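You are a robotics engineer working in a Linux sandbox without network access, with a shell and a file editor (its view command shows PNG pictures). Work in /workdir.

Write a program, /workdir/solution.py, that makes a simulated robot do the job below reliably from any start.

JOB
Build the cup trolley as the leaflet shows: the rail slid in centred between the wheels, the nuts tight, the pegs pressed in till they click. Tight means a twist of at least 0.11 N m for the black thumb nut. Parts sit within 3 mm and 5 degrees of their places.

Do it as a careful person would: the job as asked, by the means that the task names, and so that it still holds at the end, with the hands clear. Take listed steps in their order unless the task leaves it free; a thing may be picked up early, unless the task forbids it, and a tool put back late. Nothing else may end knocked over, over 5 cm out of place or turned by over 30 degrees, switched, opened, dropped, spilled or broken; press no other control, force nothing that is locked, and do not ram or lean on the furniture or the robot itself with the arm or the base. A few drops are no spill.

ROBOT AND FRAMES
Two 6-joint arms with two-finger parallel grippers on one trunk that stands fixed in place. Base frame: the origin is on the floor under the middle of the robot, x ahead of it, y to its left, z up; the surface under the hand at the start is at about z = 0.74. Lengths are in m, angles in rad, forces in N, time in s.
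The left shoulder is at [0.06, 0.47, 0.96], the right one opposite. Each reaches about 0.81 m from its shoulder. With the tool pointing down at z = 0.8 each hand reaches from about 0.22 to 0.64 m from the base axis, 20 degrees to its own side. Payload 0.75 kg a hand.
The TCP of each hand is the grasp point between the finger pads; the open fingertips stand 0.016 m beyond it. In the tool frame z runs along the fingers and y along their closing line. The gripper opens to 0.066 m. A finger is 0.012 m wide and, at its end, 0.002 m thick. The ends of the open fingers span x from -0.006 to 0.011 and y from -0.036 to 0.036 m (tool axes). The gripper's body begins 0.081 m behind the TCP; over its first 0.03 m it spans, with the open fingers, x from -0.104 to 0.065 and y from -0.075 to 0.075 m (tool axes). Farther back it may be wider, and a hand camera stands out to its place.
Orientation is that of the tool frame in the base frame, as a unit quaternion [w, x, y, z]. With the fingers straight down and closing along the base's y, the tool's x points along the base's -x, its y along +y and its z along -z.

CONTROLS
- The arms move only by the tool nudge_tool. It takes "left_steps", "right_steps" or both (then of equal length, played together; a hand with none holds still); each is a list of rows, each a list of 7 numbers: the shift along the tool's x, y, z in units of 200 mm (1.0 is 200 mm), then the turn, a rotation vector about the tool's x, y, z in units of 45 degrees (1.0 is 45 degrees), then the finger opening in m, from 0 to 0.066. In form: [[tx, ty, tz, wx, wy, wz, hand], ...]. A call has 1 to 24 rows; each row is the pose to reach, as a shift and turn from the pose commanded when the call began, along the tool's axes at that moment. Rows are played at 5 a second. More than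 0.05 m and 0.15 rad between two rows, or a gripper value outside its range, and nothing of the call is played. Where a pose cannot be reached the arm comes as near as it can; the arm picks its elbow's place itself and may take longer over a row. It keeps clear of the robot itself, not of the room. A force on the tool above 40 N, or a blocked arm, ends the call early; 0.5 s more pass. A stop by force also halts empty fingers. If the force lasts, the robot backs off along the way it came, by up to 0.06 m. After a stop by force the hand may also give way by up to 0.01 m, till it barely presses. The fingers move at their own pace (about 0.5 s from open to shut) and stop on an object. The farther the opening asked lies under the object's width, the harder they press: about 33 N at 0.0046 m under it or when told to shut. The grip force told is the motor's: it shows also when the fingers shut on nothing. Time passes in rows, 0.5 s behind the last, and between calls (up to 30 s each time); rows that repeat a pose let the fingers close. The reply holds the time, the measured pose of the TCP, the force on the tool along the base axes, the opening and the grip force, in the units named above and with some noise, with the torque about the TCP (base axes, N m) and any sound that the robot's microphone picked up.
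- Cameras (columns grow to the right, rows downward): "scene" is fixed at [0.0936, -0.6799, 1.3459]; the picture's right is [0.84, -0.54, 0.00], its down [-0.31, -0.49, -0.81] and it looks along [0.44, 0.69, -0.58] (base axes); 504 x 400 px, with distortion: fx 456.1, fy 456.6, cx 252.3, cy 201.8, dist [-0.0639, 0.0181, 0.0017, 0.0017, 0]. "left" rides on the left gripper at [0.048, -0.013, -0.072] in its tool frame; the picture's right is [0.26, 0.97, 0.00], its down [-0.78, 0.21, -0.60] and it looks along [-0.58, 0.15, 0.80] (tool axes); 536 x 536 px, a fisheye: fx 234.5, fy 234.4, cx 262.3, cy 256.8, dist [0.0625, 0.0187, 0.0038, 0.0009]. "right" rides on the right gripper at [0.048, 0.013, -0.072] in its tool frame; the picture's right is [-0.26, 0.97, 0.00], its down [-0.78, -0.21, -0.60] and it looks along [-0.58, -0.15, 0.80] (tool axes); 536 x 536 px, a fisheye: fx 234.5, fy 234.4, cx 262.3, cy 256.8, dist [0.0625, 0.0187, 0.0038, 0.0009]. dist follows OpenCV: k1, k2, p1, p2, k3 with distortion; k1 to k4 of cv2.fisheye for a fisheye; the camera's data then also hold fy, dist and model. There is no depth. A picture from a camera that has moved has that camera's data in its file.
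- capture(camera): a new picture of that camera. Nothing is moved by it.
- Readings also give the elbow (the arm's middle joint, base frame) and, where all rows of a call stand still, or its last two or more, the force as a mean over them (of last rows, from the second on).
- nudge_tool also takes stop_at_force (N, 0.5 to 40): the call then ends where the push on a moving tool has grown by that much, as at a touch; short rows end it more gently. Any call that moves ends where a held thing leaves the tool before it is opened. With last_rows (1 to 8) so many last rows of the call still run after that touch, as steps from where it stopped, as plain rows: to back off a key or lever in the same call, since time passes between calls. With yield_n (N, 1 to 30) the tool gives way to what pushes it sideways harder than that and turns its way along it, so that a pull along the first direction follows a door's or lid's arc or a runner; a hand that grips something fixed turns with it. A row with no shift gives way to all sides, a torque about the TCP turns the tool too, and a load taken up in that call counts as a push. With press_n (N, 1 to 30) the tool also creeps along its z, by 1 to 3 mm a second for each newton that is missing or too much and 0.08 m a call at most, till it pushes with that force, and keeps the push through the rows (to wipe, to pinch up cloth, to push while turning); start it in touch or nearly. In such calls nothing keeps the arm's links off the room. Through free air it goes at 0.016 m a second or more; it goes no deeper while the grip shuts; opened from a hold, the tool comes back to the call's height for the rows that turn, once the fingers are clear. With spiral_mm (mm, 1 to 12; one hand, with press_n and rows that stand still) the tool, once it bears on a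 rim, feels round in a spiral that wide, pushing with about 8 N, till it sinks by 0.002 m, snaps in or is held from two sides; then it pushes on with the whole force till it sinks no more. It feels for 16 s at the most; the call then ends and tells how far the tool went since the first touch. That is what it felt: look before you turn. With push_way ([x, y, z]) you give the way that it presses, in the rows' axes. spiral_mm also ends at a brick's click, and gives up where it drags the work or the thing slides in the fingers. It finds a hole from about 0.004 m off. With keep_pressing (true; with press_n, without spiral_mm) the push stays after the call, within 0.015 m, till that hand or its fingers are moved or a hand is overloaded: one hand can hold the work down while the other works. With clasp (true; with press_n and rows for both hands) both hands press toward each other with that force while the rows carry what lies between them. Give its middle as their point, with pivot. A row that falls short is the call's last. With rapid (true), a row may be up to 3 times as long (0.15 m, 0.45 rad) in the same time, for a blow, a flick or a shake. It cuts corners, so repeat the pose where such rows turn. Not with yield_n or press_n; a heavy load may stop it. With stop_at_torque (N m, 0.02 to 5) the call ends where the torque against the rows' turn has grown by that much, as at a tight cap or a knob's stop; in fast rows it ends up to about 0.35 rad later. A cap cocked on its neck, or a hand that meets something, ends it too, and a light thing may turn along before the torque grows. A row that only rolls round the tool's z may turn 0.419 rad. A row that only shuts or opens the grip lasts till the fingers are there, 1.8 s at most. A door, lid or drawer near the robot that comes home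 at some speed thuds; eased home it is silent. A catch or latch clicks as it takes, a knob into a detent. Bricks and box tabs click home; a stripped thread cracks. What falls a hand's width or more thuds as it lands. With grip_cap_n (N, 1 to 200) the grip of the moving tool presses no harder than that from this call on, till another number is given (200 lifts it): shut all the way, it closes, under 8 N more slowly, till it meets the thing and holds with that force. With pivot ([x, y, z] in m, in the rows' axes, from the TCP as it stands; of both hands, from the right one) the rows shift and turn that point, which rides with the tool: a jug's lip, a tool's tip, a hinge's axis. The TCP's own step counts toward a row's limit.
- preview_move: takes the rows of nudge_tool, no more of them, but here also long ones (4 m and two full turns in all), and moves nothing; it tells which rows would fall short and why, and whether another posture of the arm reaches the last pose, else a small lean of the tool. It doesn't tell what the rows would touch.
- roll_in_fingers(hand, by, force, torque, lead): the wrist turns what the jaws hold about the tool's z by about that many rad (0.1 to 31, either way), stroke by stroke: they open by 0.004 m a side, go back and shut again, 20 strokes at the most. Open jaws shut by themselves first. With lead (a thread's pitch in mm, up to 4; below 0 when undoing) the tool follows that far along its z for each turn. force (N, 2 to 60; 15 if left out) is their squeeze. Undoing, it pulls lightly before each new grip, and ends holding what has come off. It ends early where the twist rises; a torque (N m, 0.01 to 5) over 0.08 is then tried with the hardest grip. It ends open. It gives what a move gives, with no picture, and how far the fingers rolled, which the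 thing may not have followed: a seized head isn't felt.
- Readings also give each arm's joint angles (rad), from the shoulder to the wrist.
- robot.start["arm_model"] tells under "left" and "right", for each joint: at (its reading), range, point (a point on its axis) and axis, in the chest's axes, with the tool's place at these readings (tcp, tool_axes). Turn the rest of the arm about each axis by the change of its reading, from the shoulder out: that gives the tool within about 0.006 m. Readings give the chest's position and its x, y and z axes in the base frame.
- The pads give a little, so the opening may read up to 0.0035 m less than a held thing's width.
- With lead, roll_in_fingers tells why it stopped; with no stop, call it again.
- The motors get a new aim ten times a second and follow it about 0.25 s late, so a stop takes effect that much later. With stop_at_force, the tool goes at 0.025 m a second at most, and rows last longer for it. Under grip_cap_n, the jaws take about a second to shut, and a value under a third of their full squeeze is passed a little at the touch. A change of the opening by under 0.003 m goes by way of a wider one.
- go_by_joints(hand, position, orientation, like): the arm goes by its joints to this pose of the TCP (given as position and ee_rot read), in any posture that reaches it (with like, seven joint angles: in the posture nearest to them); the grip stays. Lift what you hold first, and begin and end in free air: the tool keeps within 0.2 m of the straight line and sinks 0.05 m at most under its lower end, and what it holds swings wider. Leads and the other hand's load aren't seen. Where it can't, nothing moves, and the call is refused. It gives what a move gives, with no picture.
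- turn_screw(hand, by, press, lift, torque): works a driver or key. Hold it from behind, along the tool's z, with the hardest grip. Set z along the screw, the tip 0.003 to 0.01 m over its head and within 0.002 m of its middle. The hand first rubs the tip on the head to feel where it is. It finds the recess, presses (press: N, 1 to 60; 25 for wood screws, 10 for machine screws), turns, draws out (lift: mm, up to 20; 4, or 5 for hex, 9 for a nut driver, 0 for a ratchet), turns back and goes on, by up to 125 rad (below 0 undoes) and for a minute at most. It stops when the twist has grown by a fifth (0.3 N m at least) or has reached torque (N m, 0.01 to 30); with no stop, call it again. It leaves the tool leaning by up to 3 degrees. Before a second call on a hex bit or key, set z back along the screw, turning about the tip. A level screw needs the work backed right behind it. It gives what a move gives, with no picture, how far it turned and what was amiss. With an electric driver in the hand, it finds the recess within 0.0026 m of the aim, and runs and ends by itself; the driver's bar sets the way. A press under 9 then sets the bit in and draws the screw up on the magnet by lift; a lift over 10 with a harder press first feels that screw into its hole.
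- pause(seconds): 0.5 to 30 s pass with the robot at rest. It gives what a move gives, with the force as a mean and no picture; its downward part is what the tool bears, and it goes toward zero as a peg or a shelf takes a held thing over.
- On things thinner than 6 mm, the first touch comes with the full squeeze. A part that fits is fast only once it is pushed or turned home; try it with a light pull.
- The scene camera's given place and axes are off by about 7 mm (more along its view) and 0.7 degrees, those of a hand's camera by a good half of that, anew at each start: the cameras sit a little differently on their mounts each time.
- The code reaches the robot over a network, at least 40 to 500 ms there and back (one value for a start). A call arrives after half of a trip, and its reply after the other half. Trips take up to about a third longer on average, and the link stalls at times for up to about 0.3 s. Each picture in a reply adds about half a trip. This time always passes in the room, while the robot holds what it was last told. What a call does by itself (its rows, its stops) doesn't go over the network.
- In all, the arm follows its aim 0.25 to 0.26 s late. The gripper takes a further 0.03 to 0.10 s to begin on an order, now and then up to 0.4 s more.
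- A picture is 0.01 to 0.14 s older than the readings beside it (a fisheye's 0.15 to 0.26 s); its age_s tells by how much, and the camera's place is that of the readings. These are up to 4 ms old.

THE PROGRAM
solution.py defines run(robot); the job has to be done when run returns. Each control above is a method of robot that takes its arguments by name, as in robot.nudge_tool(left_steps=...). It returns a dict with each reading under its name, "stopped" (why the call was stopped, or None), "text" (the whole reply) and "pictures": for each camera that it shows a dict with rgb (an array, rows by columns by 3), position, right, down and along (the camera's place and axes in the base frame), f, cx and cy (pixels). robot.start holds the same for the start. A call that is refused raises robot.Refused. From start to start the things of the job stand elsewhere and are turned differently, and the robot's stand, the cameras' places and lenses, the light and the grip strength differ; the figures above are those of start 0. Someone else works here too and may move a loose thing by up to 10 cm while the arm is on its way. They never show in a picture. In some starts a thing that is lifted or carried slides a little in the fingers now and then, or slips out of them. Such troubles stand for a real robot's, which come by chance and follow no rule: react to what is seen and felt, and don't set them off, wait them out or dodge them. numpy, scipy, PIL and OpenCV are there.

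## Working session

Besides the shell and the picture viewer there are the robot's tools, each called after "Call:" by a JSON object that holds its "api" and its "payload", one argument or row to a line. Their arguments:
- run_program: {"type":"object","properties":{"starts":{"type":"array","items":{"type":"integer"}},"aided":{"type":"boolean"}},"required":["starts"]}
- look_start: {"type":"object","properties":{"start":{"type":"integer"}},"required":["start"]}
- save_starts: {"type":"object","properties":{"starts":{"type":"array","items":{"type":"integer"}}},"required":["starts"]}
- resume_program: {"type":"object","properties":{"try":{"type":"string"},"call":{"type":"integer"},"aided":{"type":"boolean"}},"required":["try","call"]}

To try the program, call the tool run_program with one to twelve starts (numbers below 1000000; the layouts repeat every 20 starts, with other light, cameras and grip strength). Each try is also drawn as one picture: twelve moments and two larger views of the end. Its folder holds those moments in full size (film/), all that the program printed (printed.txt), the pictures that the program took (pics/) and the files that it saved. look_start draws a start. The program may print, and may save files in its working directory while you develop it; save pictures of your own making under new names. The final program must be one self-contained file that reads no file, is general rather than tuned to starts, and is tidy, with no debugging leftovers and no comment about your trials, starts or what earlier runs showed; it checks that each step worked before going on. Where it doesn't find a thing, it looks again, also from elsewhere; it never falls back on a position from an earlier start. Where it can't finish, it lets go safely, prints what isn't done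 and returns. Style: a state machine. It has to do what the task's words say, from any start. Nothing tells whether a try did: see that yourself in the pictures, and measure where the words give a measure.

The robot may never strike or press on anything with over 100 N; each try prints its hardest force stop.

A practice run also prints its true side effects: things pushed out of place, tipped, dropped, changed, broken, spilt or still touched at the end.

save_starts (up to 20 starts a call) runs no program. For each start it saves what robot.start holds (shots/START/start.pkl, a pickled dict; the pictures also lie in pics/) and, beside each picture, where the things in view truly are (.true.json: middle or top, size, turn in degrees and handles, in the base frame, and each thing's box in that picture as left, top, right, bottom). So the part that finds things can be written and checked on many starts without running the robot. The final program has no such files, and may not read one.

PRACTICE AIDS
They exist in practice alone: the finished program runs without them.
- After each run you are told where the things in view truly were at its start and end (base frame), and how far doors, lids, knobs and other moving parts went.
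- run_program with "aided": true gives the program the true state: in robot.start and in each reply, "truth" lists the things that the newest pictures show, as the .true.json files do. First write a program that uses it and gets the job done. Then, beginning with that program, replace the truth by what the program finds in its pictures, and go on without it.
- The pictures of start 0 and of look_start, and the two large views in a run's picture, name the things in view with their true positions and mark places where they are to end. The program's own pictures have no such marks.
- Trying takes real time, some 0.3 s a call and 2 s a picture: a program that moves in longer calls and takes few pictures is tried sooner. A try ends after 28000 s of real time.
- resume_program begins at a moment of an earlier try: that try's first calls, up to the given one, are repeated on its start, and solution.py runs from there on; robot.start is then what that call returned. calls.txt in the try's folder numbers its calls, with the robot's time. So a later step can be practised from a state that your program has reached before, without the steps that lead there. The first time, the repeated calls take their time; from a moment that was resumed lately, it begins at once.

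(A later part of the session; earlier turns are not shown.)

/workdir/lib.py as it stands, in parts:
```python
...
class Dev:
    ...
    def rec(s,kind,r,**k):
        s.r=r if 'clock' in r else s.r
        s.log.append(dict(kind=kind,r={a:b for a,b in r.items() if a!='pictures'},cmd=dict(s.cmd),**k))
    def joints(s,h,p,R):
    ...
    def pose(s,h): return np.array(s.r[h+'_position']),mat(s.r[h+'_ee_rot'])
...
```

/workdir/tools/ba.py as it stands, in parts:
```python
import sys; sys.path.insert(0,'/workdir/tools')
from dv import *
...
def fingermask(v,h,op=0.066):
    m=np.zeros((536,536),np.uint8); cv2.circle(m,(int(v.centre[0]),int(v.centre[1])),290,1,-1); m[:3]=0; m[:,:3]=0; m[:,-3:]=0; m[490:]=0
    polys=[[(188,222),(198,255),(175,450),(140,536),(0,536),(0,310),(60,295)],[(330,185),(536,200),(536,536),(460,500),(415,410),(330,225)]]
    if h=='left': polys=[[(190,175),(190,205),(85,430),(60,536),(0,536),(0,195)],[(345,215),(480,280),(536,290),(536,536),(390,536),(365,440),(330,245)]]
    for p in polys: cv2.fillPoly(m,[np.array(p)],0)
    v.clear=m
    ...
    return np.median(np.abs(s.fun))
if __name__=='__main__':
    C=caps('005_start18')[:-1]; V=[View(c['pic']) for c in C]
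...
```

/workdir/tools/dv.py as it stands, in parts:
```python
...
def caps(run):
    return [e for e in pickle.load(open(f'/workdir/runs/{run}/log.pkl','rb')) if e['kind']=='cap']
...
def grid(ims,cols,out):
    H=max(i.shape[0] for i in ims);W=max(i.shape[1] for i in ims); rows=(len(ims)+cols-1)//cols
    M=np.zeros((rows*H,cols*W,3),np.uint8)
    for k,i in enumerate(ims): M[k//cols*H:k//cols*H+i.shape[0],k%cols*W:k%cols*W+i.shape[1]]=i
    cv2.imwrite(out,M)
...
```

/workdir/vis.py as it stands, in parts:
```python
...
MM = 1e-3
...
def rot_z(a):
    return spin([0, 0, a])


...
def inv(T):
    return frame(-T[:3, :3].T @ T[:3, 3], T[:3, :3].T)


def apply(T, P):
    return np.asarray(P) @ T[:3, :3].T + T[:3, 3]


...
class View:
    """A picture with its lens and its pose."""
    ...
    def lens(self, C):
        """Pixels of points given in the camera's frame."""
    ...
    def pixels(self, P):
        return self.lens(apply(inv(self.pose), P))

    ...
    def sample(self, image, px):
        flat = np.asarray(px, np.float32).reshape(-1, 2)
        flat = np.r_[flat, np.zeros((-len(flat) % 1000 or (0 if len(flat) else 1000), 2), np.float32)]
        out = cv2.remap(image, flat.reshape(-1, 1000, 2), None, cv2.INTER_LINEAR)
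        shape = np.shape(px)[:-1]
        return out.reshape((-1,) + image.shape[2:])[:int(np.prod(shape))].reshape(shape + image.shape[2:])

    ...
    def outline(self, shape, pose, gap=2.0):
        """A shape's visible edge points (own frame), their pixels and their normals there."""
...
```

Call:
{"api": "run_program", "payload": {
  "starts": [2,3,5,8,9,10,14,17],
  "aided": true
}}

```text
start 2: the program ran to its end; ended at 98 s after 74 calls; force stops 0; side effects: none; picture: runs/006_start2/film.png
truly, at the start (base frame, m): black axle plate middle [0.512, -0.041, 0.768], turned -88.0 degrees; aluminium spacer middle [0.412, -0.061, 0.744], turned -152.0 degrees; white rail wheel middle [0.608, -0.068, 0.748], turned -85.0 degrees; aluminium spacer middle [0.519, -0.298, 0.744], turned 60.0 degrees; white rail wheel middle [0.623, -0.129, 0.748], turned -69.0 degrees; aluminium spacer middle [0.386, -0.1, 0.744], turned -79.0 degrees; white rail wheel middle [0.535, -0.229, 0.748], turned -57.0 degrees; aluminium spacer middle [0.662, -0.301, 0.744], turned 94.0 degrees; white rail wheel middle [0.61, -0.224, 0.748], turned -67.0 degrees; slotted aluminium rail middle [0.365, -0.273, 0.75], turned -60.0 degrees; blue trolley deck middle [0.564, 0.225, 0.752], turned 64.0 degrees; cork cup pad middle [0.364, 0.303, 0.748], turned -83.0 degrees; black thumb nut middle [0.432, 0.249, 0.747], turned -102.0 degrees; black thumb nut middle [0.375, 0.096, 0.747], turned -66.0 degrees; black thumb nut middle [0.449, 0.163, 0.747], turned -71.0 degrees; black thumb nut middle [0.452, 0.07, 0.747], turned -70.0 degrees
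truly, at the end (base frame, m): black axle plate middle [0.512, -0.041, 0.768], turned -88.0 degrees; aluminium spacer middle [0.412, -0.061, 0.744], turned -152.0 degrees; white rail wheel middle [0.608, -0.068, 0.748], turned -85.0 degrees; aluminium spacer middle [0.519, -0.298, 0.744], turned 60.0 degrees; white rail wheel middle [0.623, -0.129, 0.748], turned -69.0 degrees; aluminium spacer middle [0.386, -0.1, 0.744], turned -79.0 degrees; white rail wheel middle [0.535, -0.229, 0.748], turned -57.0 degrees; aluminium spacer middle [0.662, -0.301, 0.744], turned 94.0 degrees; white rail wheel middle [0.61, -0.224, 0.748], turned -67.0 degrees; slotted aluminium rail middle [0.365, -0.273, 0.75], turned -60.0 degrees; blue trolley deck middle [0.564, 0.225, 0.752], turned 64.0 degrees; cork cup pad middle [0.364, 0.303, 0.748], turned -83.0 degrees; black thumb nut middle [0.432, 0.249, 0.747], turned -102.0 degrees; black thumb nut middle [0.375, 0.096, 0.747], turned -66.0 degrees; black thumb nut middle [0.449, 0.163, 0.747], turned -71.0 degrees; black thumb nut middle [0.452, 0.07, 0.747], turned -70.0 degrees

start 3: the program ran to its end; ended at 103 s after 74 calls; force stops 0; side effects: none; picture: runs/006_start3/film.png
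truly, at the start (base frame, m): black axle plate middle [0.494, 0.004, 0.768], turned -86.0 degrees; aluminium spacer middle [0.453, -0.111, 0.744], turned 146.0 degrees; white rail wheel middle [0.46, -0.163, 0.748], turned -81.0 degrees; aluminium spacer middle [0.378, -0.321, 0.744], turned -46.0 degrees; white rail wheel middle [0.479, -0.235, 0.748], turned -84.0 degrees; aluminium spacer middle [0.343, -0.227, 0.744], turned 129.0 degrees; white rail wheel middle [0.449, -0.324, 0.748], turned -118.0 degrees; aluminium spacer middle [0.362, 0.028, 0.744], turned -19.0 degrees; white rail wheel middle [0.543, -0.227, 0.748], turned -125.0 degrees; slotted aluminium rail middle [0.389, -0.15, 0.75], turned -93.0 degrees; blue trolley deck middle [0.517, 0.272, 0.752], turned 164.0 degrees; cork cup pad middle [0.267, -0.142, 0.748], turned 49.0 degrees; black thumb nut middle [0.404, 0.236, 0.747], turned -77.0 degrees; black thumb nut middle [0.291, 0.096, 0.747], turned -125.0 degrees; black thumb nut middle [0.299, 0.149, 0.747], turned -129.0 degrees; black thumb nut middle [0.434, 0.118, 0.747], turned -33.0 degrees
truly, at the end (base frame, m): black axle plate middle [0.494, 0.004, 0.768], turned -86.0 degrees; aluminium spacer middle [0.453, -0.111, 0.744], turned 146.0 degrees; white rail wheel middle [0.46, -0.163, 0.748], turned -81.0 degrees; aluminium spacer middle [0.378, -0.321, 0.744], turned -46.0 degrees; white rail wheel middle [0.479, -0.235, 0.748], turned -84.0 degrees; aluminium spacer middle [0.343, -0.227, 0.744], turned 129.0 degrees; white rail wheel middle [0.449, -0.324, 0.748], turned -118.0 degrees; aluminium spacer middle [0.362, 0.028, 0.744], turned -19.0 degrees; white rail wheel middle [0.543, -0.227, 0.748], turned -125.0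 degrees; slotted aluminium rail middle [0.389, -0.15, 0.75], turned -93.0 degrees; blue trolley deck middle [0.517, 0.272, 0.752], turned 164.0 degrees; cork cup pad middle [0.267, -0.142, 0.748], turned 49.0 degrees; black thumb nut middle [0.404, 0.236, 0.747], turned -77.0 degrees; black thumb nut middle [0.291, 0.096, 0.747], turned -125.0 degrees; black thumb nut middle [0.299, 0.149, 0.747], turned -129.0 degrees; black thumb nut middle [0.434, 0.118, 0.747], turned -33.0 degrees

start 5: the program ran to its end; ended at 99 s after 96 calls; force stops 0; side effects: none; picture: runs/006_start5/film.png
truly, at the start (base frame, m): black axle plate middle [0.501, -0.038, 0.768], turned -48.0 degrees; aluminium spacer middle [0.343, -0.065, 0.744], turned 129.0 degrees; white rail wheel middle [0.493, -0.17, 0.748], turned -98.0 degrees; aluminium spacer middle [0.398, -0.217, 0.744], turned 9.0 degrees; white rail wheel middle [0.412, -0.272, 0.748], turned -146.0 degrees; aluminium spacer middle [0.371, 0.046, 0.744], turned 126.0 degrees; white rail wheel middle [0.566, -0.31, 0.748], turned -53.0 degrees; aluminium spacer middle [0.268, -0.076, 0.744], turned 115.0 degrees; white rail wheel middle [0.552, -0.22, 0.748], turned -83.0 degrees; slotted aluminium rail middle [0.313, -0.252, 0.75], turned -80.0 degrees; blue trolley deck middle [0.533, 0.235, 0.752], turned -106.0 degrees; cork cup pad middle [0.275, 0.215, 0.748], turned -168.0 degrees; black thumb nut middle [0.407, 0.294, 0.747], turned -125.0 degrees; black thumb nut middle [0.409, 0.225, 0.747], turned -89.0 degrees; black thumb nut middle [0.298, 0.025, 0.747], turned -89.0 degrees; black thumb nut middle [0.435, 0.11, 0.747], turned -122.0 degrees
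truly, at the end (base frame, m): black axle plate middle [0.501, -0.038, 0.768], turned -48.0 degrees; aluminium spacer middle [0.343, -0.065, 0.744], turned 129.0 degrees; white rail wheel middle [0.493, -0.17, 0.748], turned -98.0 degrees; aluminium spacer middle [0.398, -0.217, 0.744], turned 9.0 degrees; white rail wheel middle [0.412, -0.272, 0.748], turned -146.0 degrees; aluminium spacer middle [0.371, 0.046, 0.744], turned 126.0 degrees; white rail wheel middle [0.566, -0.31, 0.748], turned -53.0 degrees; aluminium spacer middle [0.268, -0.076, 0.744], turned 115.0 degrees; white rail wheel middle [0.552, -0.22, 0.748], turned -83.0 degrees; slotted aluminium rail middle [0.313, -0.252, 0.75], turned -80.0 degrees; blue trolley deck middle [0.533, 0.235, 0.752], turned -106.0 degrees; cork cup pad middle [0.275, 0.215, 0.748], turned -168.0 degrees; black thumb nut middle [0.407, 0.294, 0.747], turned -125.0 degrees; black thumb nut middle [0.409, 0.225, 0.747], turned -89.0 degrees; black thumb nut middle [0.298, 0.025, 0.747], turned -89.0 degrees; yellow cup peg middle [0.279, 0.14, 0.774], turned -83.0 degrees

start 8: the program ran to its end; ended at 100 s after 74 calls; force stops 0; side effects: none; picture: runs/006_start8/film.png
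truly, at the start (base frame, m): black axle plate middle [0.478, -0.096, 0.768], turned -90.0 degrees; aluminium spacer middle [0.557, -0.099, 0.744], turned -82.0 degrees; white rail wheel middle [0.569, -0.178, 0.748], turned -113.0 degrees; aluminium spacer middle [0.443, 0.012, 0.744], turned 57.0 degrees; white rail wheel middle [0.468, -0.319, 0.748], turned -87.0 degrees; aluminium spacer middle [0.294, -0.165, 0.744], turned 108.0 degrees; white rail wheel middle [0.529, -0.361, 0.748], turned -100.0 degrees; aluminium spacer middle [0.574, -0.281, 0.744], turned 84.0 degrees; white rail wheel middle [0.671, -0.166, 0.748], turned -88.0 degrees; slotted aluminium rail middle [0.335, -0.298, 0.75], turned -122.0 degrees; blue trolley deck middle [0.563, 0.125, 0.752], turned 5.0 degrees; cork cup pad middle [0.33, -0.094, 0.748], turned 40.0 degrees; black thumb nut middle [0.334, 0.219, 0.747], turned -120.0 degrees; black thumb nut middle [0.394, 0.155, 0.747], turned -105.0 degrees; black thumb nut middle [0.552, -0.011, 0.747], turned -92.0 degrees; black thumb nut middle [0.348, -0.024, 0.747], turned -110.0 degrees
truly, at the end (base frame, m): black axle plate middle [0.478, -0.096, 0.768], turned -90.0 degrees; aluminium spacer middle [0.557, -0.099, 0.744], turned -82.0 degrees; white rail wheel middle [0.569, -0.178, 0.748], turned -113.0 degrees; aluminium spacer middle [0.443, 0.012, 0.744], turned 57.0 degrees; white rail wheel middle [0.468, -0.319, 0.748], turned -87.0 degrees; aluminium spacer middle [0.294, -0.165, 0.744], turned 108.0 degrees; white rail wheel middle [0.529, -0.361, 0.748], turned -100.0 degrees; aluminium spacer middle [0.574, -0.281, 0.744], turned 84.0 degrees; white rail wheel middle [0.671, -0.166, 0.748], turned -88.0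 degrees; slotted aluminium rail middle [0.335, -0.298, 0.75], turned -122.0 degrees; blue trolley deck middle [0.563, 0.125, 0.752], turned 5.0 degrees; cork cup pad middle [0.33, -0.094, 0.748], turned 40.0 degrees; black thumb nut middle [0.334, 0.219, 0.747], turned -120.0 degrees; black thumb nut middle [0.394, 0.155, 0.747], turned -105.0 degrees; black thumb nut middle [0.552, -0.011, 0.747], turned -92.0 degrees; black thumb nut middle [0.348, -0.024, 0.747], turned -110.0 degrees

start 9: the program ran to its end; ended at 98 s after 96 calls; force stops 0; side effects: none; picture: runs/006_start9/film.png
truly, at the start (base frame, m): black axle plate middle [0.443, -0.059, 0.768], turned 171.0 degrees; aluminium spacer middle [0.416, -0.321, 0.744], turned 73.0 degrees; white rail wheel middle [0.383, -0.221, 0.748], turned -68.0 degrees; aluminium spacer middle [0.275, -0.112, 0.744], turned 45.0 degrees; white rail wheel middle [0.452, -0.148, 0.748], turned -87.0 degrees; aluminium spacer middle [0.408, -0.367, 0.744], turned -99.0 degrees; white rail wheel middle [0.454, -0.213, 0.748], turned -62.0 degrees; aluminium spacer middle [0.564, -0.294, 0.744], turned -67.0 degrees; white rail wheel middle [0.585, -0.199, 0.748], turned -94.0 degrees; slotted aluminium rail middle [0.288, -0.26, 0.75], turned -88.0 degrees; blue trolley deck middle [0.523, 0.141, 0.752], turned -90.0 degrees; cork cup pad middle [0.258, -0.017, 0.748], turned -119.0 degrees; black thumb nut middle [0.395, 0.297, 0.747], turned -99.0 degrees; black thumb nut middle [0.284, 0.081, 0.747], turned -73.0 degrees; black thumb nut middle [0.328, 0.038, 0.747], turned -77.0 degrees; black thumb nut middle [0.328, 0.109, 0.747], turned -141.0 degrees
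truly, at the end (base frame, m): black axle plate middle [0.443, -0.059, 0.768], turned 171.0 degrees; aluminium spacer middle [0.416, -0.321, 0.744], turned 73.0 degrees; white rail wheel middle [0.383, -0.221, 0.748], turned -68.0 degrees; aluminium spacer middle [0.275, -0.112, 0.744], turned 45.0 degrees; white rail wheel middle [0.452, -0.148, 0.748], turned -87.0 degrees; aluminium spacer middle [0.408, -0.367, 0.744], turned -99.0 degrees; white rail wheel middle [0.454, -0.213, 0.748], turned -62.0 degrees; aluminium spacer middle [0.564, -0.294, 0.744], turned -67.0 degrees; white rail wheel middle [0.585, -0.199, 0.748], turned -94.0 degrees; slotted aluminium rail middle [0.288, -0.26, 0.75], turned -88.0 degrees; blue trolley deck middle [0.523, 0.141, 0.752], turned -90.0 degrees; cork cup pad middle [0.258, -0.017, 0.748], turned -119.0 degrees; black thumb nut middle [0.395, 0.297, 0.747], turned -99.0 degrees; black thumb nut middle [0.284, 0.081, 0.747], turned -73.0 degrees; black thumb nut middle [0.328, 0.038, 0.747], turned -77.0 degrees; black thumb nut middle [0.328, 0.109, 0.747], turned -141.0 degrees

start 10: the program ran to its end; ended at 130 s after 96 calls; force stops 0; side effects: none; picture: runs/006_start10/film.png
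truly, at the start (base frame, m): black axle plate middle [0.523, -0.121, 0.768], turned -120.0 degrees; aluminium spacer middle [0.369, 0.047, 0.744], turned 145.0 degrees; white rail wheel middle [0.383, -0.171, 0.748], turned -86.0 degrees; aluminium spacer middle [0.424, -0.338, 0.744], turned -172.0 degrees; white rail wheel middle [0.453, -0.277, 0.748], turned -85.0 degrees; aluminium spacer middle [0.562, -0.377, 0.744], turned 106.0 degrees; white rail wheel middle [0.458, -0.395, 0.748], turned -73.0 degrees; aluminium spacer middle [0.466, -0.449, 0.744], turned -104.0 degrees; white rail wheel middle [0.556, -0.293, 0.748], turned -57.0 degrees; slotted aluminium rail middle [0.309, -0.371, 0.75], turned -113.0 degrees; blue trolley deck middle [0.519, 0.1, 0.752], turned -87.0 degrees; cork cup pad middle [0.286, -0.202, 0.748], turned -103.0 degrees; black thumb nut middle [0.353, 0.112, 0.747], turned -120.0 degrees; black thumb nut middle [0.418, 0.12, 0.747], turned -74.0 degrees; black thumb nut middle [0.361, -0.057, 0.747], turned 173.0 degrees; black thumb nut middle [0.391, -0.11, 0.747], turned -74.0 degrees
truly, at the end (base frame, m): black axle plate middle [0.523, -0.121, 0.768], turned -120.0 degrees; aluminium spacer middle [0.369, 0.047, 0.744], turned 145.0 degrees; white rail wheel middle [0.383, -0.171, 0.748], turned -86.0 degrees; aluminium spacer middle [0.424, -0.338, 0.744], turned -172.0 degrees; white rail wheel middle [0.453, -0.277, 0.748], turned -85.0 degrees; aluminium spacer middle [0.562, -0.377, 0.744], turned 106.0 degrees; white rail wheel middle [0.458, -0.395, 0.748], turned -73.0 degrees; aluminium spacer middle [0.466, -0.449, 0.744], turned -104.0 degrees; white rail wheel middle [0.556, -0.293, 0.748], turned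 -57.0 degrees; slotted aluminium rail middle [0.309, -0.371, 0.75], turned -113.0 degrees; blue trolley deck middle [0.519, 0.1, 0.752], turned -87.0 degrees; cork cup pad middle [0.286, -0.202, 0.748], turned -103.0 degrees; black thumb nut middle [0.353, 0.112, 0.747], turned -120.0 degrees; black thumb nut middle [0.418, 0.12, 0.747], turned -74.0 degrees; black thumb nut middle [0.361, -0.057, 0.747], turned 173.0 degrees; black thumb nut middle [0.391, -0.11, 0.747], turned -74.0 degrees

start 14: the program ran to its end; ended at 100 s after 74 calls; force stops 0; side effects: none; picture: runs/006_start14/film.png
truly, at the start (base frame, m): black axle plate middle [0.477, -0.096, 0.768], turned -98.0 degrees; aluminium spacer middle [0.491, 0.031, 0.744], turned 118.0 degrees; white rail wheel middle [0.666, -0.081, 0.748], turned -69.0 degrees; aluminium spacer middle [0.599, -0.31, 0.744], turned 157.0 degrees; white rail wheel middle [0.504, -0.245, 0.748], turned -56.0 degrees; aluminium spacer middle [0.599, 0.051, 0.744], turned 39.0 degrees; white rail wheel middle [0.693, -0.286, 0.748], turned -89.0 degrees; aluminium spacer middle [0.616, -0.072, 0.744], turned -167.0 degrees; white rail wheel middle [0.615, -0.16, 0.748], turned -69.0 degrees; slotted aluminium rail middle [0.36, -0.229, 0.75], turned -98.0 degrees; blue trolley deck middle [0.617, 0.197, 0.752], turned -124.0 degrees; cork cup pad middle [0.418, 0.08, 0.748], turned -106.0 degrees; black thumb nut middle [0.424, 0.165, 0.747], turned 173.0 degrees; black thumb nut middle [0.455, 0.236, 0.747], turned -62.0 degrees; black thumb nut middle [0.556, 0.031, 0.747], turned 90.0 degrees; black thumb nut middle [0.366, -0.015, 0.747], turned 67.0 degrees
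truly, at the end (base frame, m): black axle plate middle [0.477, -0.096, 0.768], turned -98.0 degrees; aluminium spacer middle [0.491, 0.031, 0.744], turned 118.0 degrees; white rail wheel middle [0.666, -0.081, 0.748], turned -69.0 degrees; aluminium spacer middle [0.599, -0.31, 0.744], turned 157.0 degrees; white rail wheel middle [0.504, -0.245, 0.748], turned -56.0 degrees; aluminium spacer middle [0.599, 0.051, 0.744], turned 39.0 degrees; white rail wheel middle [0.693, -0.286, 0.748], turned -89.0 degrees; aluminium spacer middle [0.616, -0.072, 0.744], turned -167.0 degrees; white rail wheel middle [0.615, -0.16, 0.748], turned -69.0 degrees; slotted aluminium rail middle [0.36, -0.229, 0.75], turned -98.0 degrees; blue trolley deck middle [0.617, 0.197, 0.752], turned -124.0 degrees; cork cup pad middle [0.418, 0.08, 0.748], turned -106.0 degrees; black thumb nut middle [0.424, 0.165, 0.747], turned 173.0 degrees; black thumb nut middle [0.455, 0.236, 0.747], turned -62.0 degrees; black thumb nut middle [0.556, 0.031, 0.747], turned 90.0 degrees; black thumb nut middle [0.366, -0.015, 0.747], turned 67.0 degrees

start 17: the program ran to its end; ended at 85 s after 74 calls; force stops 0; side effects: none; picture: runs/006_start17/film.png
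truly, at the start (base frame, m): black axle plate middle [0.438, -0.264, 0.768], turned -93.0 degrees; aluminium spacer middle [0.41, -0.38, 0.744], turned 55.0 degrees; white rail wheel middle [0.568, -0.143, 0.748], turned -124.0 degrees; aluminium spacer middle [0.422, -0.127, 0.744], turned -145.0 degrees; white rail wheel middle [0.482, -0.138, 0.748], turned -92.0 degrees; aluminium spacer middle [0.516, -0.303, 0.744], turned -151.0 degrees; white rail wheel middle [0.623, -0.345, 0.748], turned -104.0 degrees; aluminium spacer middle [0.502, -0.405, 0.744], turned 159.0 degrees; white rail wheel middle [0.53, -0.242, 0.748], turned -93.0 degrees; slotted aluminium rail middle [0.31, -0.312, 0.75], turned -83.0 degrees; blue trolley deck middle [0.563, 0.035, 0.752], turned -124.0 degrees; cork cup pad middle [0.355, -0.068, 0.748], turned 171.0 degrees; black thumb nut middle [0.439, 0.248, 0.747], turned -112.0 degrees; black thumb nut middle [0.445, 0.163, 0.747], turned -20.0 degrees; black thumb nut middle [0.425, 0.085, 0.747], turned -94.0 degrees; black thumb nut middle [0.422, -0.01, 0.747], turned -80.0 degrees
truly, at the end (base frame, m): black axle plate middle [0.438, -0.264, 0.768], turned -93.0 degrees; aluminium spacer middle [0.41, -0.38, 0.744], turned 55.0 degrees; white rail wheel middle [0.568, -0.143, 0.748], turned -124.0 degrees; aluminium spacer middle [0.422, -0.127, 0.744], turned -145.0 degrees; white rail wheel middle [0.482, -0.138, 0.748], turned -92.0 degrees; aluminium spacer middle [0.516, -0.303, 0.744], turned -151.0 degrees; white rail wheel middle [0.623, -0.345, 0.748], turned -104.0 degrees; aluminium spacer middle [0.502, -0.405, 0.744], turned 159.0 degrees; white rail wheel middle [0.53, -0.242, 0.748], turned -93.0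 degrees; slotted aluminium rail middle [0.31, -0.312, 0.75], turned -83.0 degrees; blue trolley deck middle [0.563, 0.035, 0.752], turned -124.0 degrees; cork cup pad middle [0.355, -0.068, 0.748], turned 171.0 degrees; black thumb nut middle [0.439, 0.248, 0.747], turned -112.0 degrees; black thumb nut middle [0.445, 0.163, 0.747], turned -20.0 degrees; black thumb nut middle [0.425, 0.085, 0.747], turned -94.0 degrees; black thumb nut middle [0.422, -0.01, 0.747], turned -80.0 degrees
```

```bash
cd /workdir; ls -l --time-style=full-iso runs/006*/log.pkl; df -h . | tail -1
```

```text
-rw-r--r-- 1 agent agent 37183716 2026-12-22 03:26:38.849928216 +0000 runs/006_start10/log.pkl
-rw-r--r-- 1 agent agent 30199716 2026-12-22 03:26:03.449926922 +0000 runs/006_start14/log.pkl
-rw-r--r-- 1 agent agent 30199734 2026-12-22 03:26:24.853927704 +0000 runs/006_start17/log.pkl
-rw-r--r-- 1 agent agent 30199725 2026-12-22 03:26:26.805927775 +0000 runs/006_start2/log.pkl
-rw-r--r-- 1 agent agent 30199923 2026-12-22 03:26:11.965927233 +0000 runs/006_start3/log.pkl
-rw-r--r-- 1 agent agent 37183685 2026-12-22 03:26:19.765927518 +0000 runs/006_start5/log.pkl
-rw-r--r-- 1 agent agent 30199843 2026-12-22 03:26:28.265927829 +0000 runs/006_start8/log.pkl
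-rw-r--r-- 1 agent agent 37183980 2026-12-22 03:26:36.605928134 +0000 runs/006_start9/log.pkl
/dev/vda        252G  1.9G   80G   3% /
```

```bash
cd /workdir; python3 - <<'E'
import sys; sys.path.insert(0,'/workdir/tools')
from dv import *
ims=[]
for s,idx in ((10,(1,3,4)),(17,(1,4,19)),(14,(2,4,19)),(3,(3,18,20))):
    C=caps(f'006_start{s}')
    for i in idx:
        im=C[i]['pic']['rgb'][:400,:,::-1].copy(); cv2.putText(im,f"{s} {i} {C[i]['cam']} {C[i]['tag']}",(4,16),0,0.5,(0,255,255),1); ims.append(im)
grid(ims,3,'v/a.png')
E
```

```text
(no output)
```

View /workdir/v/a.png

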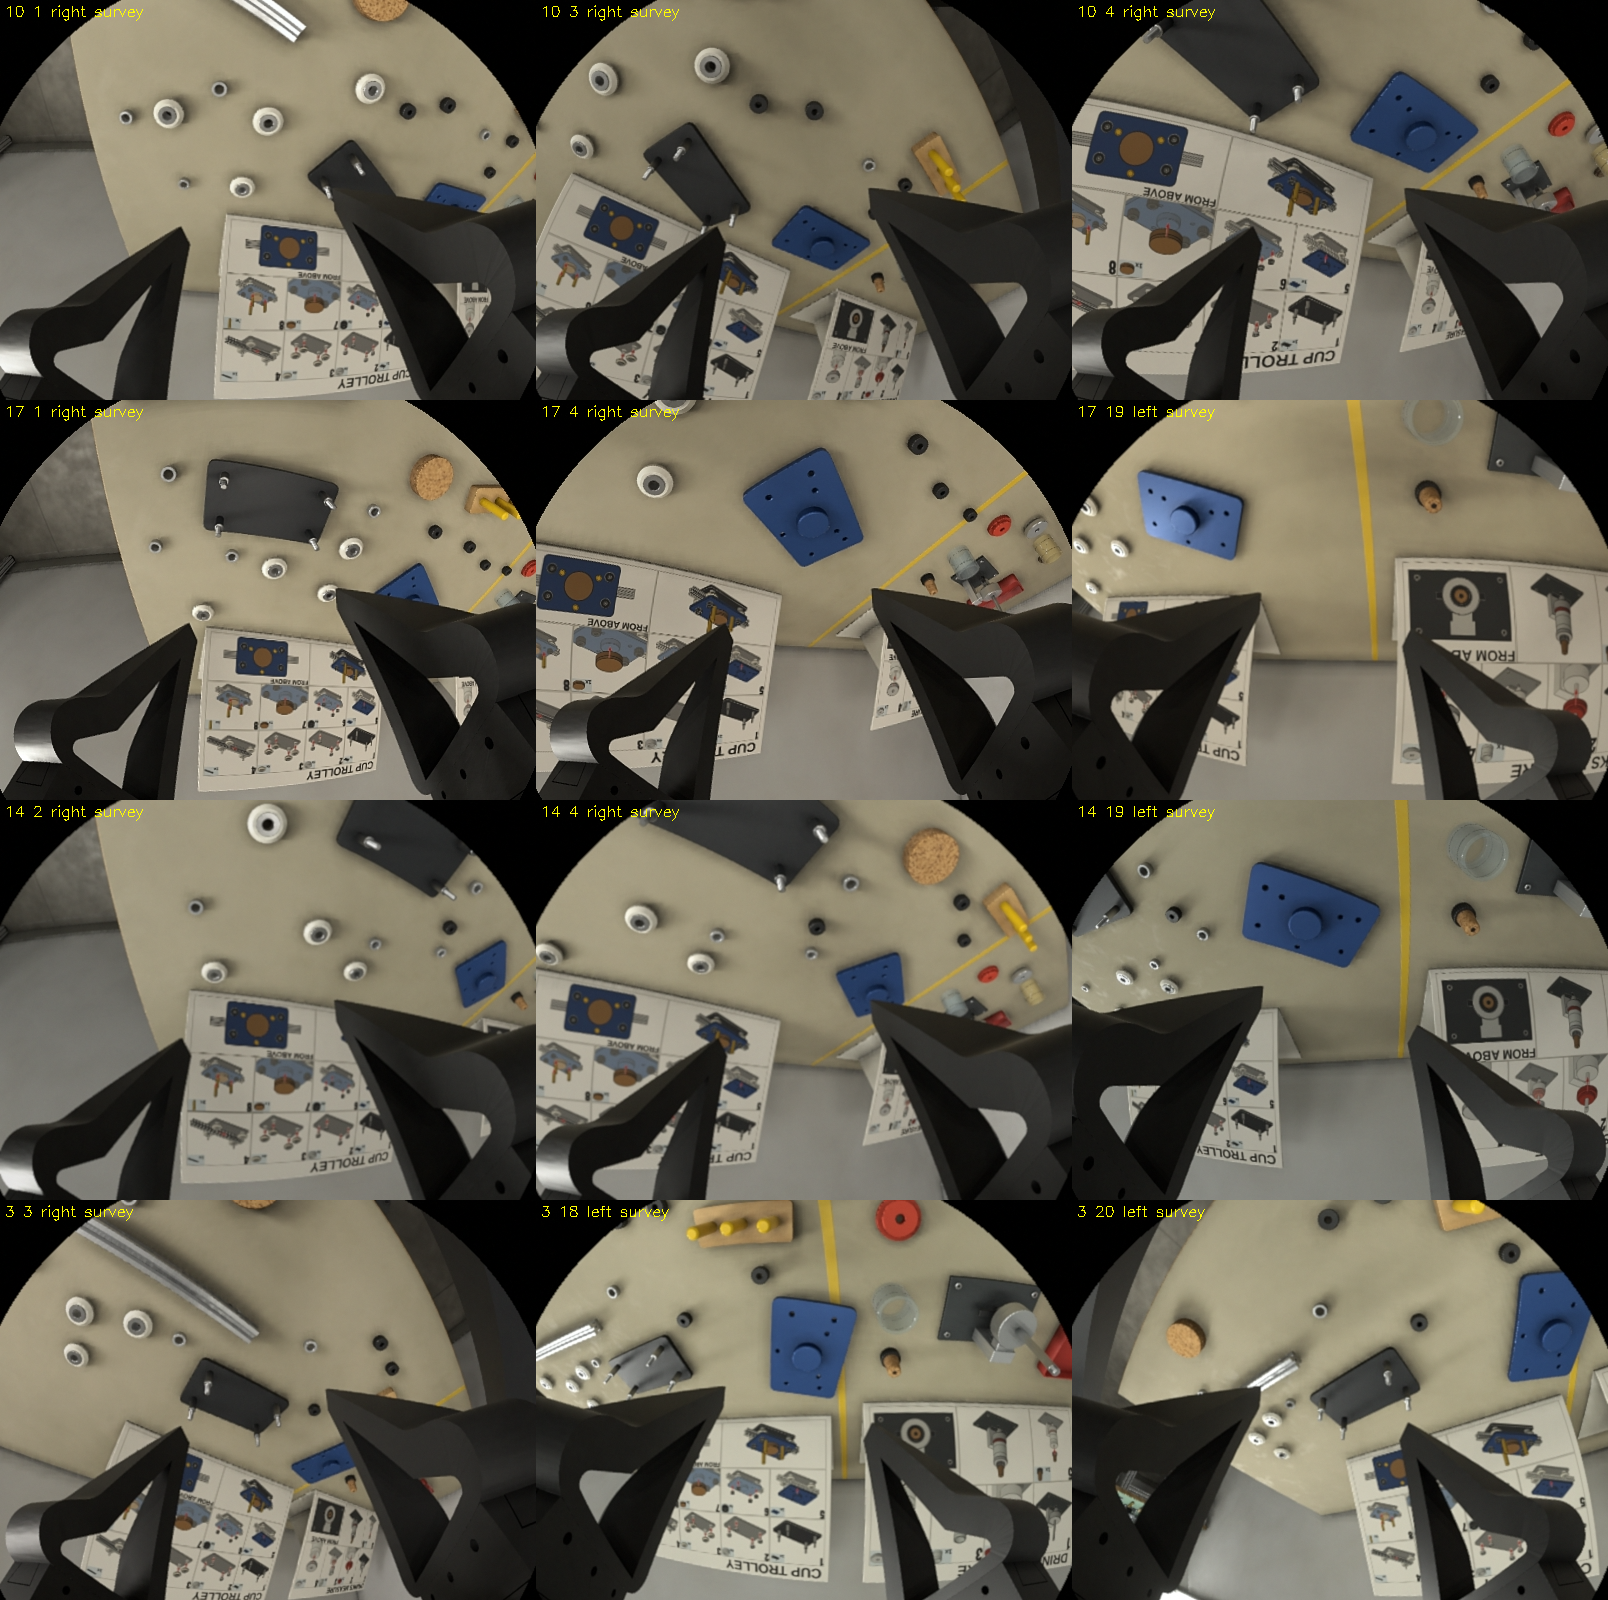

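```bash
cd /workdir; cat > tools/chroma.py <<'E'
import sys; sys.path.insert(0,'/workdir/tools')
from ba import *
def feats(v):
    L=np.log(cv2.GaussianBlur(v.rgb,(0,0),0.7)+12)
    F=np.dstack([L[...,1],L[...,0]-L[...,2],L[...,1]-(L[...,0]+L[...,2])/2])
    gx,gy=np.meshgrid(np.arange(0.3,0.6,0.005),np.arange(-0.35,0.3,0.005)); px=v.pixels(np.c_[gx.ravel(),gy.ravel(),0.74+0*gx.ravel()])
    px=px[v.sample(v.clear,px)>0]; m=np.median(v.sample(F,px),0)
    return F-m,m
ims=[]
for s,i in ((10,1),(17,19),(14,4),(3,18)):
    C=caps(f'006_start{s}'); v=View(C[i]['pic']); fingermask(v,C[i]['cam']); F,m=feats(v); print(m)
    for k,g in ((0,150),(1,400),(2,1000)): ims.append(cv2.applyColorMap(np.clip(128+F[:340,:,k]*g,0,255).astype(np.uint8),cv2.COLORMAP_TURBO))
grid(ims,3,'v/a.png')
E
python3 tools/chroma.py
```

```text
[5.043194   0.25724545 0.06627772]
[5.0974984  0.2764108  0.06800249]
[5.0226393  0.2392749  0.06556324]
[5.1421623  0.21056965 0.06673071]
```

View /workdir/v/a.png

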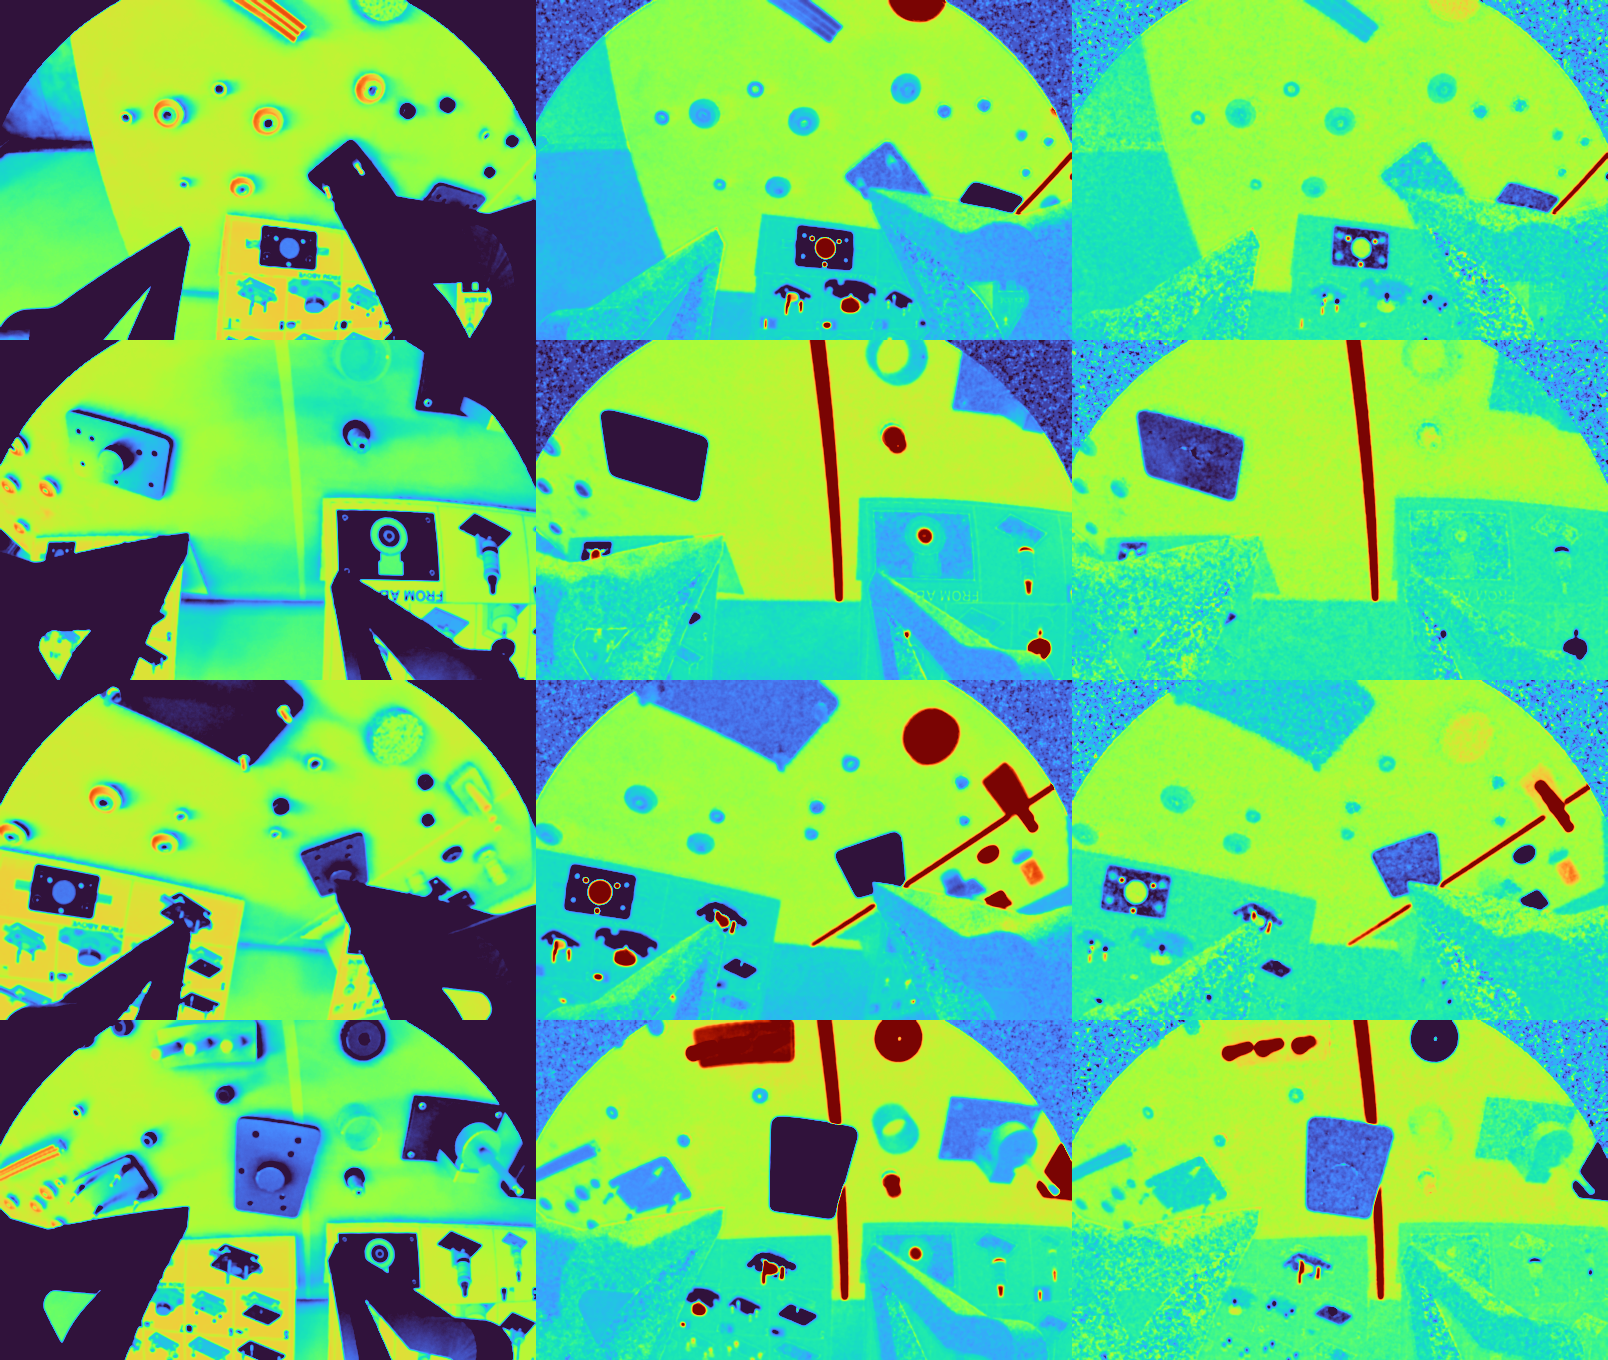

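```bash
cd /workdir; cat > det.py <<'E'
from vis import *

TABLE = 0.74
CELL = 2 * MM


def ramp(x, a, b):
    return np.clip((x - a) / (b - a), 0, 1)


def colours(view):
    """Per pixel: lightness, warmth and yellowness, each measured from the bare table's."""
    L = np.log(cv2.GaussianBlur(view.rgb, (0, 0), 0.7) + 12)
    F = np.dstack([L[..., 1], L[..., 0] - L[..., 2], L[..., 1] - (L[..., 0] + L[..., 2]) / 2])
    small, clear = F[2::4, 2::4], view.clear[2::4, 2::4] > 0
    like = clear & (np.abs(small[..., 1] - 0.26) < 0.12) & (small[..., 2] > 0.045) & (small[..., 0] > 4.4)
    base = np.median(small[like], 0) if like.sum() > 50 else np.array([5.0, 0.25, 0.065])
    bare = (clear & np.all(np.abs(small - base) < (0.4, 0.05, 0.02), -1)).astype(np.float32)
    local = (cv2.GaussianBlur(small * bare[..., None], (0, 0), 9) + 0.01 * base) / (
        cv2.GaussianBlur(bare, (0, 0), 9)[..., None] + 0.01)
    return F - cv2.resize(local.astype(np.float32), F.shape[1::-1])


class Plan:
    """A view's colours laid out as maps of level planes over the table."""

    def __init__(self, view, low=(0.12, -0.66), high=(0.86, 0.56), cell=CELL):
        self.view, self.low, self.cell = view, np.array(low), cell
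        self.xy = np.dstack(np.meshgrid(np.arange(low[0], high[0], cell), np.arange(low[1], high[1], cell), indexing="ij"))
        self.colours = colours(view)
        self.levels = {}

    def level(self, mm):
        if mm not in self.levels:
            C = apply(inv(self.view.pose), np.dstack([self.xy, np.full(self.xy.shape[:2], TABLE + mm * MM)]))
            px = self.view.lens(C)
            light, warm, yellow = np.moveaxis(self.view.sample(self.colours, px), -1, 0)
            height = self.view.pose[2, 3] - TABLE
            sharp = np.linalg.norm(C, axis=-1) ** 2 / height < 0.9
            self.levels[mm] = dict(
                seen=((self.view.sample(self.view.clear, px) > 0) & sharp).astype(np.float32),
                table=ramp(np.abs(warm + 0.005), 0.085, 0.045) * ramp(light, -1.2, -0.8),
                tape=ramp(yellow, 0.04, 0.1),
                grey=ramp(warm, -0.04, -0.09) * ramp(warm, -0.55, -0.4),
                dark=ramp(light, -0.45, -0.8) * ramp(np.abs(warm + 0.1), 0.45, 0.3),
                dim=ramp(light, 0.1, -0.3),
                light=ramp(light, -0.15, 0.1),
                blue=ramp(warm, -0.35, -0.55),
                wood=ramp(warm, 0.1, 0.25) * ramp(yellow, 0.12, 0.07) * ramp(yellow, -0.1, -0.04),
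                yellow=ramp(warm, 0.2, 0.35) * ramp(yellow, 0.06, 0.12))
        return self.levels[mm]

    def patch(self, size, yaw, inner, outer):
        """A kernel over what lies between two margins round a part's outline."""
        n = int((np.hypot(*size) / 2 + outer + 1) * MM / self.cell) + 1
        g = np.dstack(np.meshgrid(*[np.arange(-n, n + 1) * self.cell / MM] * 2, indexing="ij"))
        if yaw is None:
            d = np.linalg.norm(g, axis=-1) - size[0] / 2
        else:
            d = np.max(np.abs(g @ rot_z(yaw)[:2, :2]) - np.array(size) / 2, -1)
        step = self.cell / MM
        k = (ramp(d, inner - step / 2, inner + step / 2) * ramp(d, outer + step / 2, outer - step / 2)).astype(np.float32)
        return k / k.sum()

    def match(self, size, yaw, tests):
        score = 1.0
        for values, seen, inner, outer in tests:
            k = self.patch(size, yaw, inner, outer)
            part = cv2.filter2D(seen, -1, k, borderType=cv2.BORDER_CONSTANT)
            mean = cv2.filter2D((values * seen).astype(np.float32), -1, k, borderType=cv2.BORDER_CONSTANT)
            score = score * mean / np.maximum(part, 0.7)
        return score

    def tests(self, kind):
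        low, top = self.level(0), self.level(LOOKS[kind][1])
        seen = top["seen"]
        around = np.max([np.maximum(m["table"], m["tape"]) for m in (low, top)], 0), seen * low["seen"]
        if kind == "nut":
            return [(top["dark"], seen, -6, -2), (*around, 2.5, 7)]
        if kind == "spacer":
            return [(top["grey"] * (1 - 0.8 * top["dark"]), seen, -3, -1), (*around, 3, 7)]
        if kind == "wheel":
            return [(top["grey"], seen, -12, -4), (top["light"], seen, -6, -2), (*around, 3, 7)]
        if kind == "pad":
            return [(top["wood"], seen, -99, -2), (1 - top["wood"] * low["wood"], seen, 2, 8), (*around, 3, 8)]
        if kind == "deck":
            return [(top["blue"], seen, -99, -2), (top["blue"], seen, -10, -2), (1 - top["blue"] * low["blue"], seen, 2, 8)]
        if kind == "plate":
            body = np.maximum(top["grey"] * (0.6 + 0.4 * top["dim"]), top["dark"])
            return [(body, seen, -99, -2), (body, seen, -8, -2), (*around, 3, 9)]
        if kind == "rail":
            return [(top["grey"] * (1 - 0.6 * top["dark"]), seen, -99, -2), (*around, 2, 9)]
        body = np.maximum(top["wood"], 0.9 * top["yellow"])
        return [(body, seen, -99, -2), (*around, 3, 9)]

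    def find(self, kind, least=0.45):
        """Places where a kind of part shows, as (score, x, y, yaw), the best first."""
        size, _, turns = LOOKS[kind]
        tests = self.tests(kind)
        yaws = np.arange(turns) * np.pi / turns if turns else [None]
        scores = np.array([self.match(size, yaw, tests) for yaw in yaws])
        score, found = scores.max(0), []
        while score.max() > least and len(found) < 12:
            at = np.unravel_index(score.argmax(), score.shape)
            near = np.linalg.norm(self.xy - self.xy[at], axis=-1)
            w = np.maximum(score - 0.85 * score[at], 0) * (near < 6 * MM)
            xy = np.tensordot(w, self.xy, 2) / w.sum()
            found.append((float(score[at]), xy[0], xy[1], yaws[scores[:, at[0], at[1]].argmax()] or 0.0))
            score[near < max(size) * MM * 0.9] = 0
        return found


LOOKS = {
    "nut": ((19.5, 19.5), 13, 0), "spacer": ((17, 17), 9, 0), "wheel": ((36, 36), 11, 0), "pad": ((56, 56), 16, 0),
    "deck": ((150, 102), 9, 24), "plate": ((150, 84), 9, 24), "rail": ((220, 20), 16, 60), "holder": ((100, 38), 13, 24),
}
E
cat > tools/dettest.py <<'E'
import sys,time,glob; sys.path.insert(0,'/workdir/tools')
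from ba import *
from det import *
NAME={'black axle plate':'plate','blue trolley deck':'deck','white rail wheel':'wheel','aluminium spacer':'spacer','black thumb nut':'nut','cork cup pad':'pad','slotted aluminium rail':'rail'}
def alltruth(s):
    import json
    T={}
    for c in ['scene','left','right']:
        for t in json.load(open(f'/workdir/shots/{s%20}/pics/000_{c}.true.json'))['things']:
            if t['name'] in NAME: T[(t['name'],tuple(t['centre']))]=t
    return list(T.values())
def show(v,found):
    im=v.rgb[...,::-1].astype(np.uint8).copy()
    for k,F in found.items():
        for sc,x,y,a in F:
            p=v.pixels(np.array([x,y,TABLE+LOOKS[k][1]*MM])); cv2.circle(im,tuple(int(u) for u in p),2,(0,0,255),-1); cv2.putText(im,f'{k[:2]}{sc*100:.0f}',(int(p[0])+6,int(p[1])-6),0,0.4,(0,255,255),1)
            if LOOKS[k][2]:
                q=np.array([[1,1,0],[1,-1,0],[-1,-1,0],[-1,1,0]])*np.r_[LOOKS[k][0],0]*MM/2
                cv2.polylines(im,[v.pixels(q@rot_z(a).T+[x,y,TABLE+LOOKS[k][1]*MM]).astype(np.int32)],True,(0,255,0),1)
    return im
if __name__=='__main__':
    ims=[]
    for s,h in ((0,'left'),(1,'right'),(3,'left'),(7,'right'),(10,'left'),(13,'left'),(16,'left'),(17,'right'),(19,'right')):
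        v=View(pickle.load(open(f'shots/{s}/start.pkl','rb'))['pictures'][h]); fingermask(v,h); t=time.time(); P=Plan(v)
        found={k:P.find(k,0.35) for k in LOOKS}; print(time.time()-t); ims.append(show(v,found)[:380])
    grid(ims,3,'v/a.png')
E
python3 tools/dettest.py
```

```text
6.35725474357605
5.896450519561768
5.918441295623779
6.20246696472168
6.212278604507446
6.1366047859191895
6.395908832550049
6.05383563041687
6.235775947570801
```

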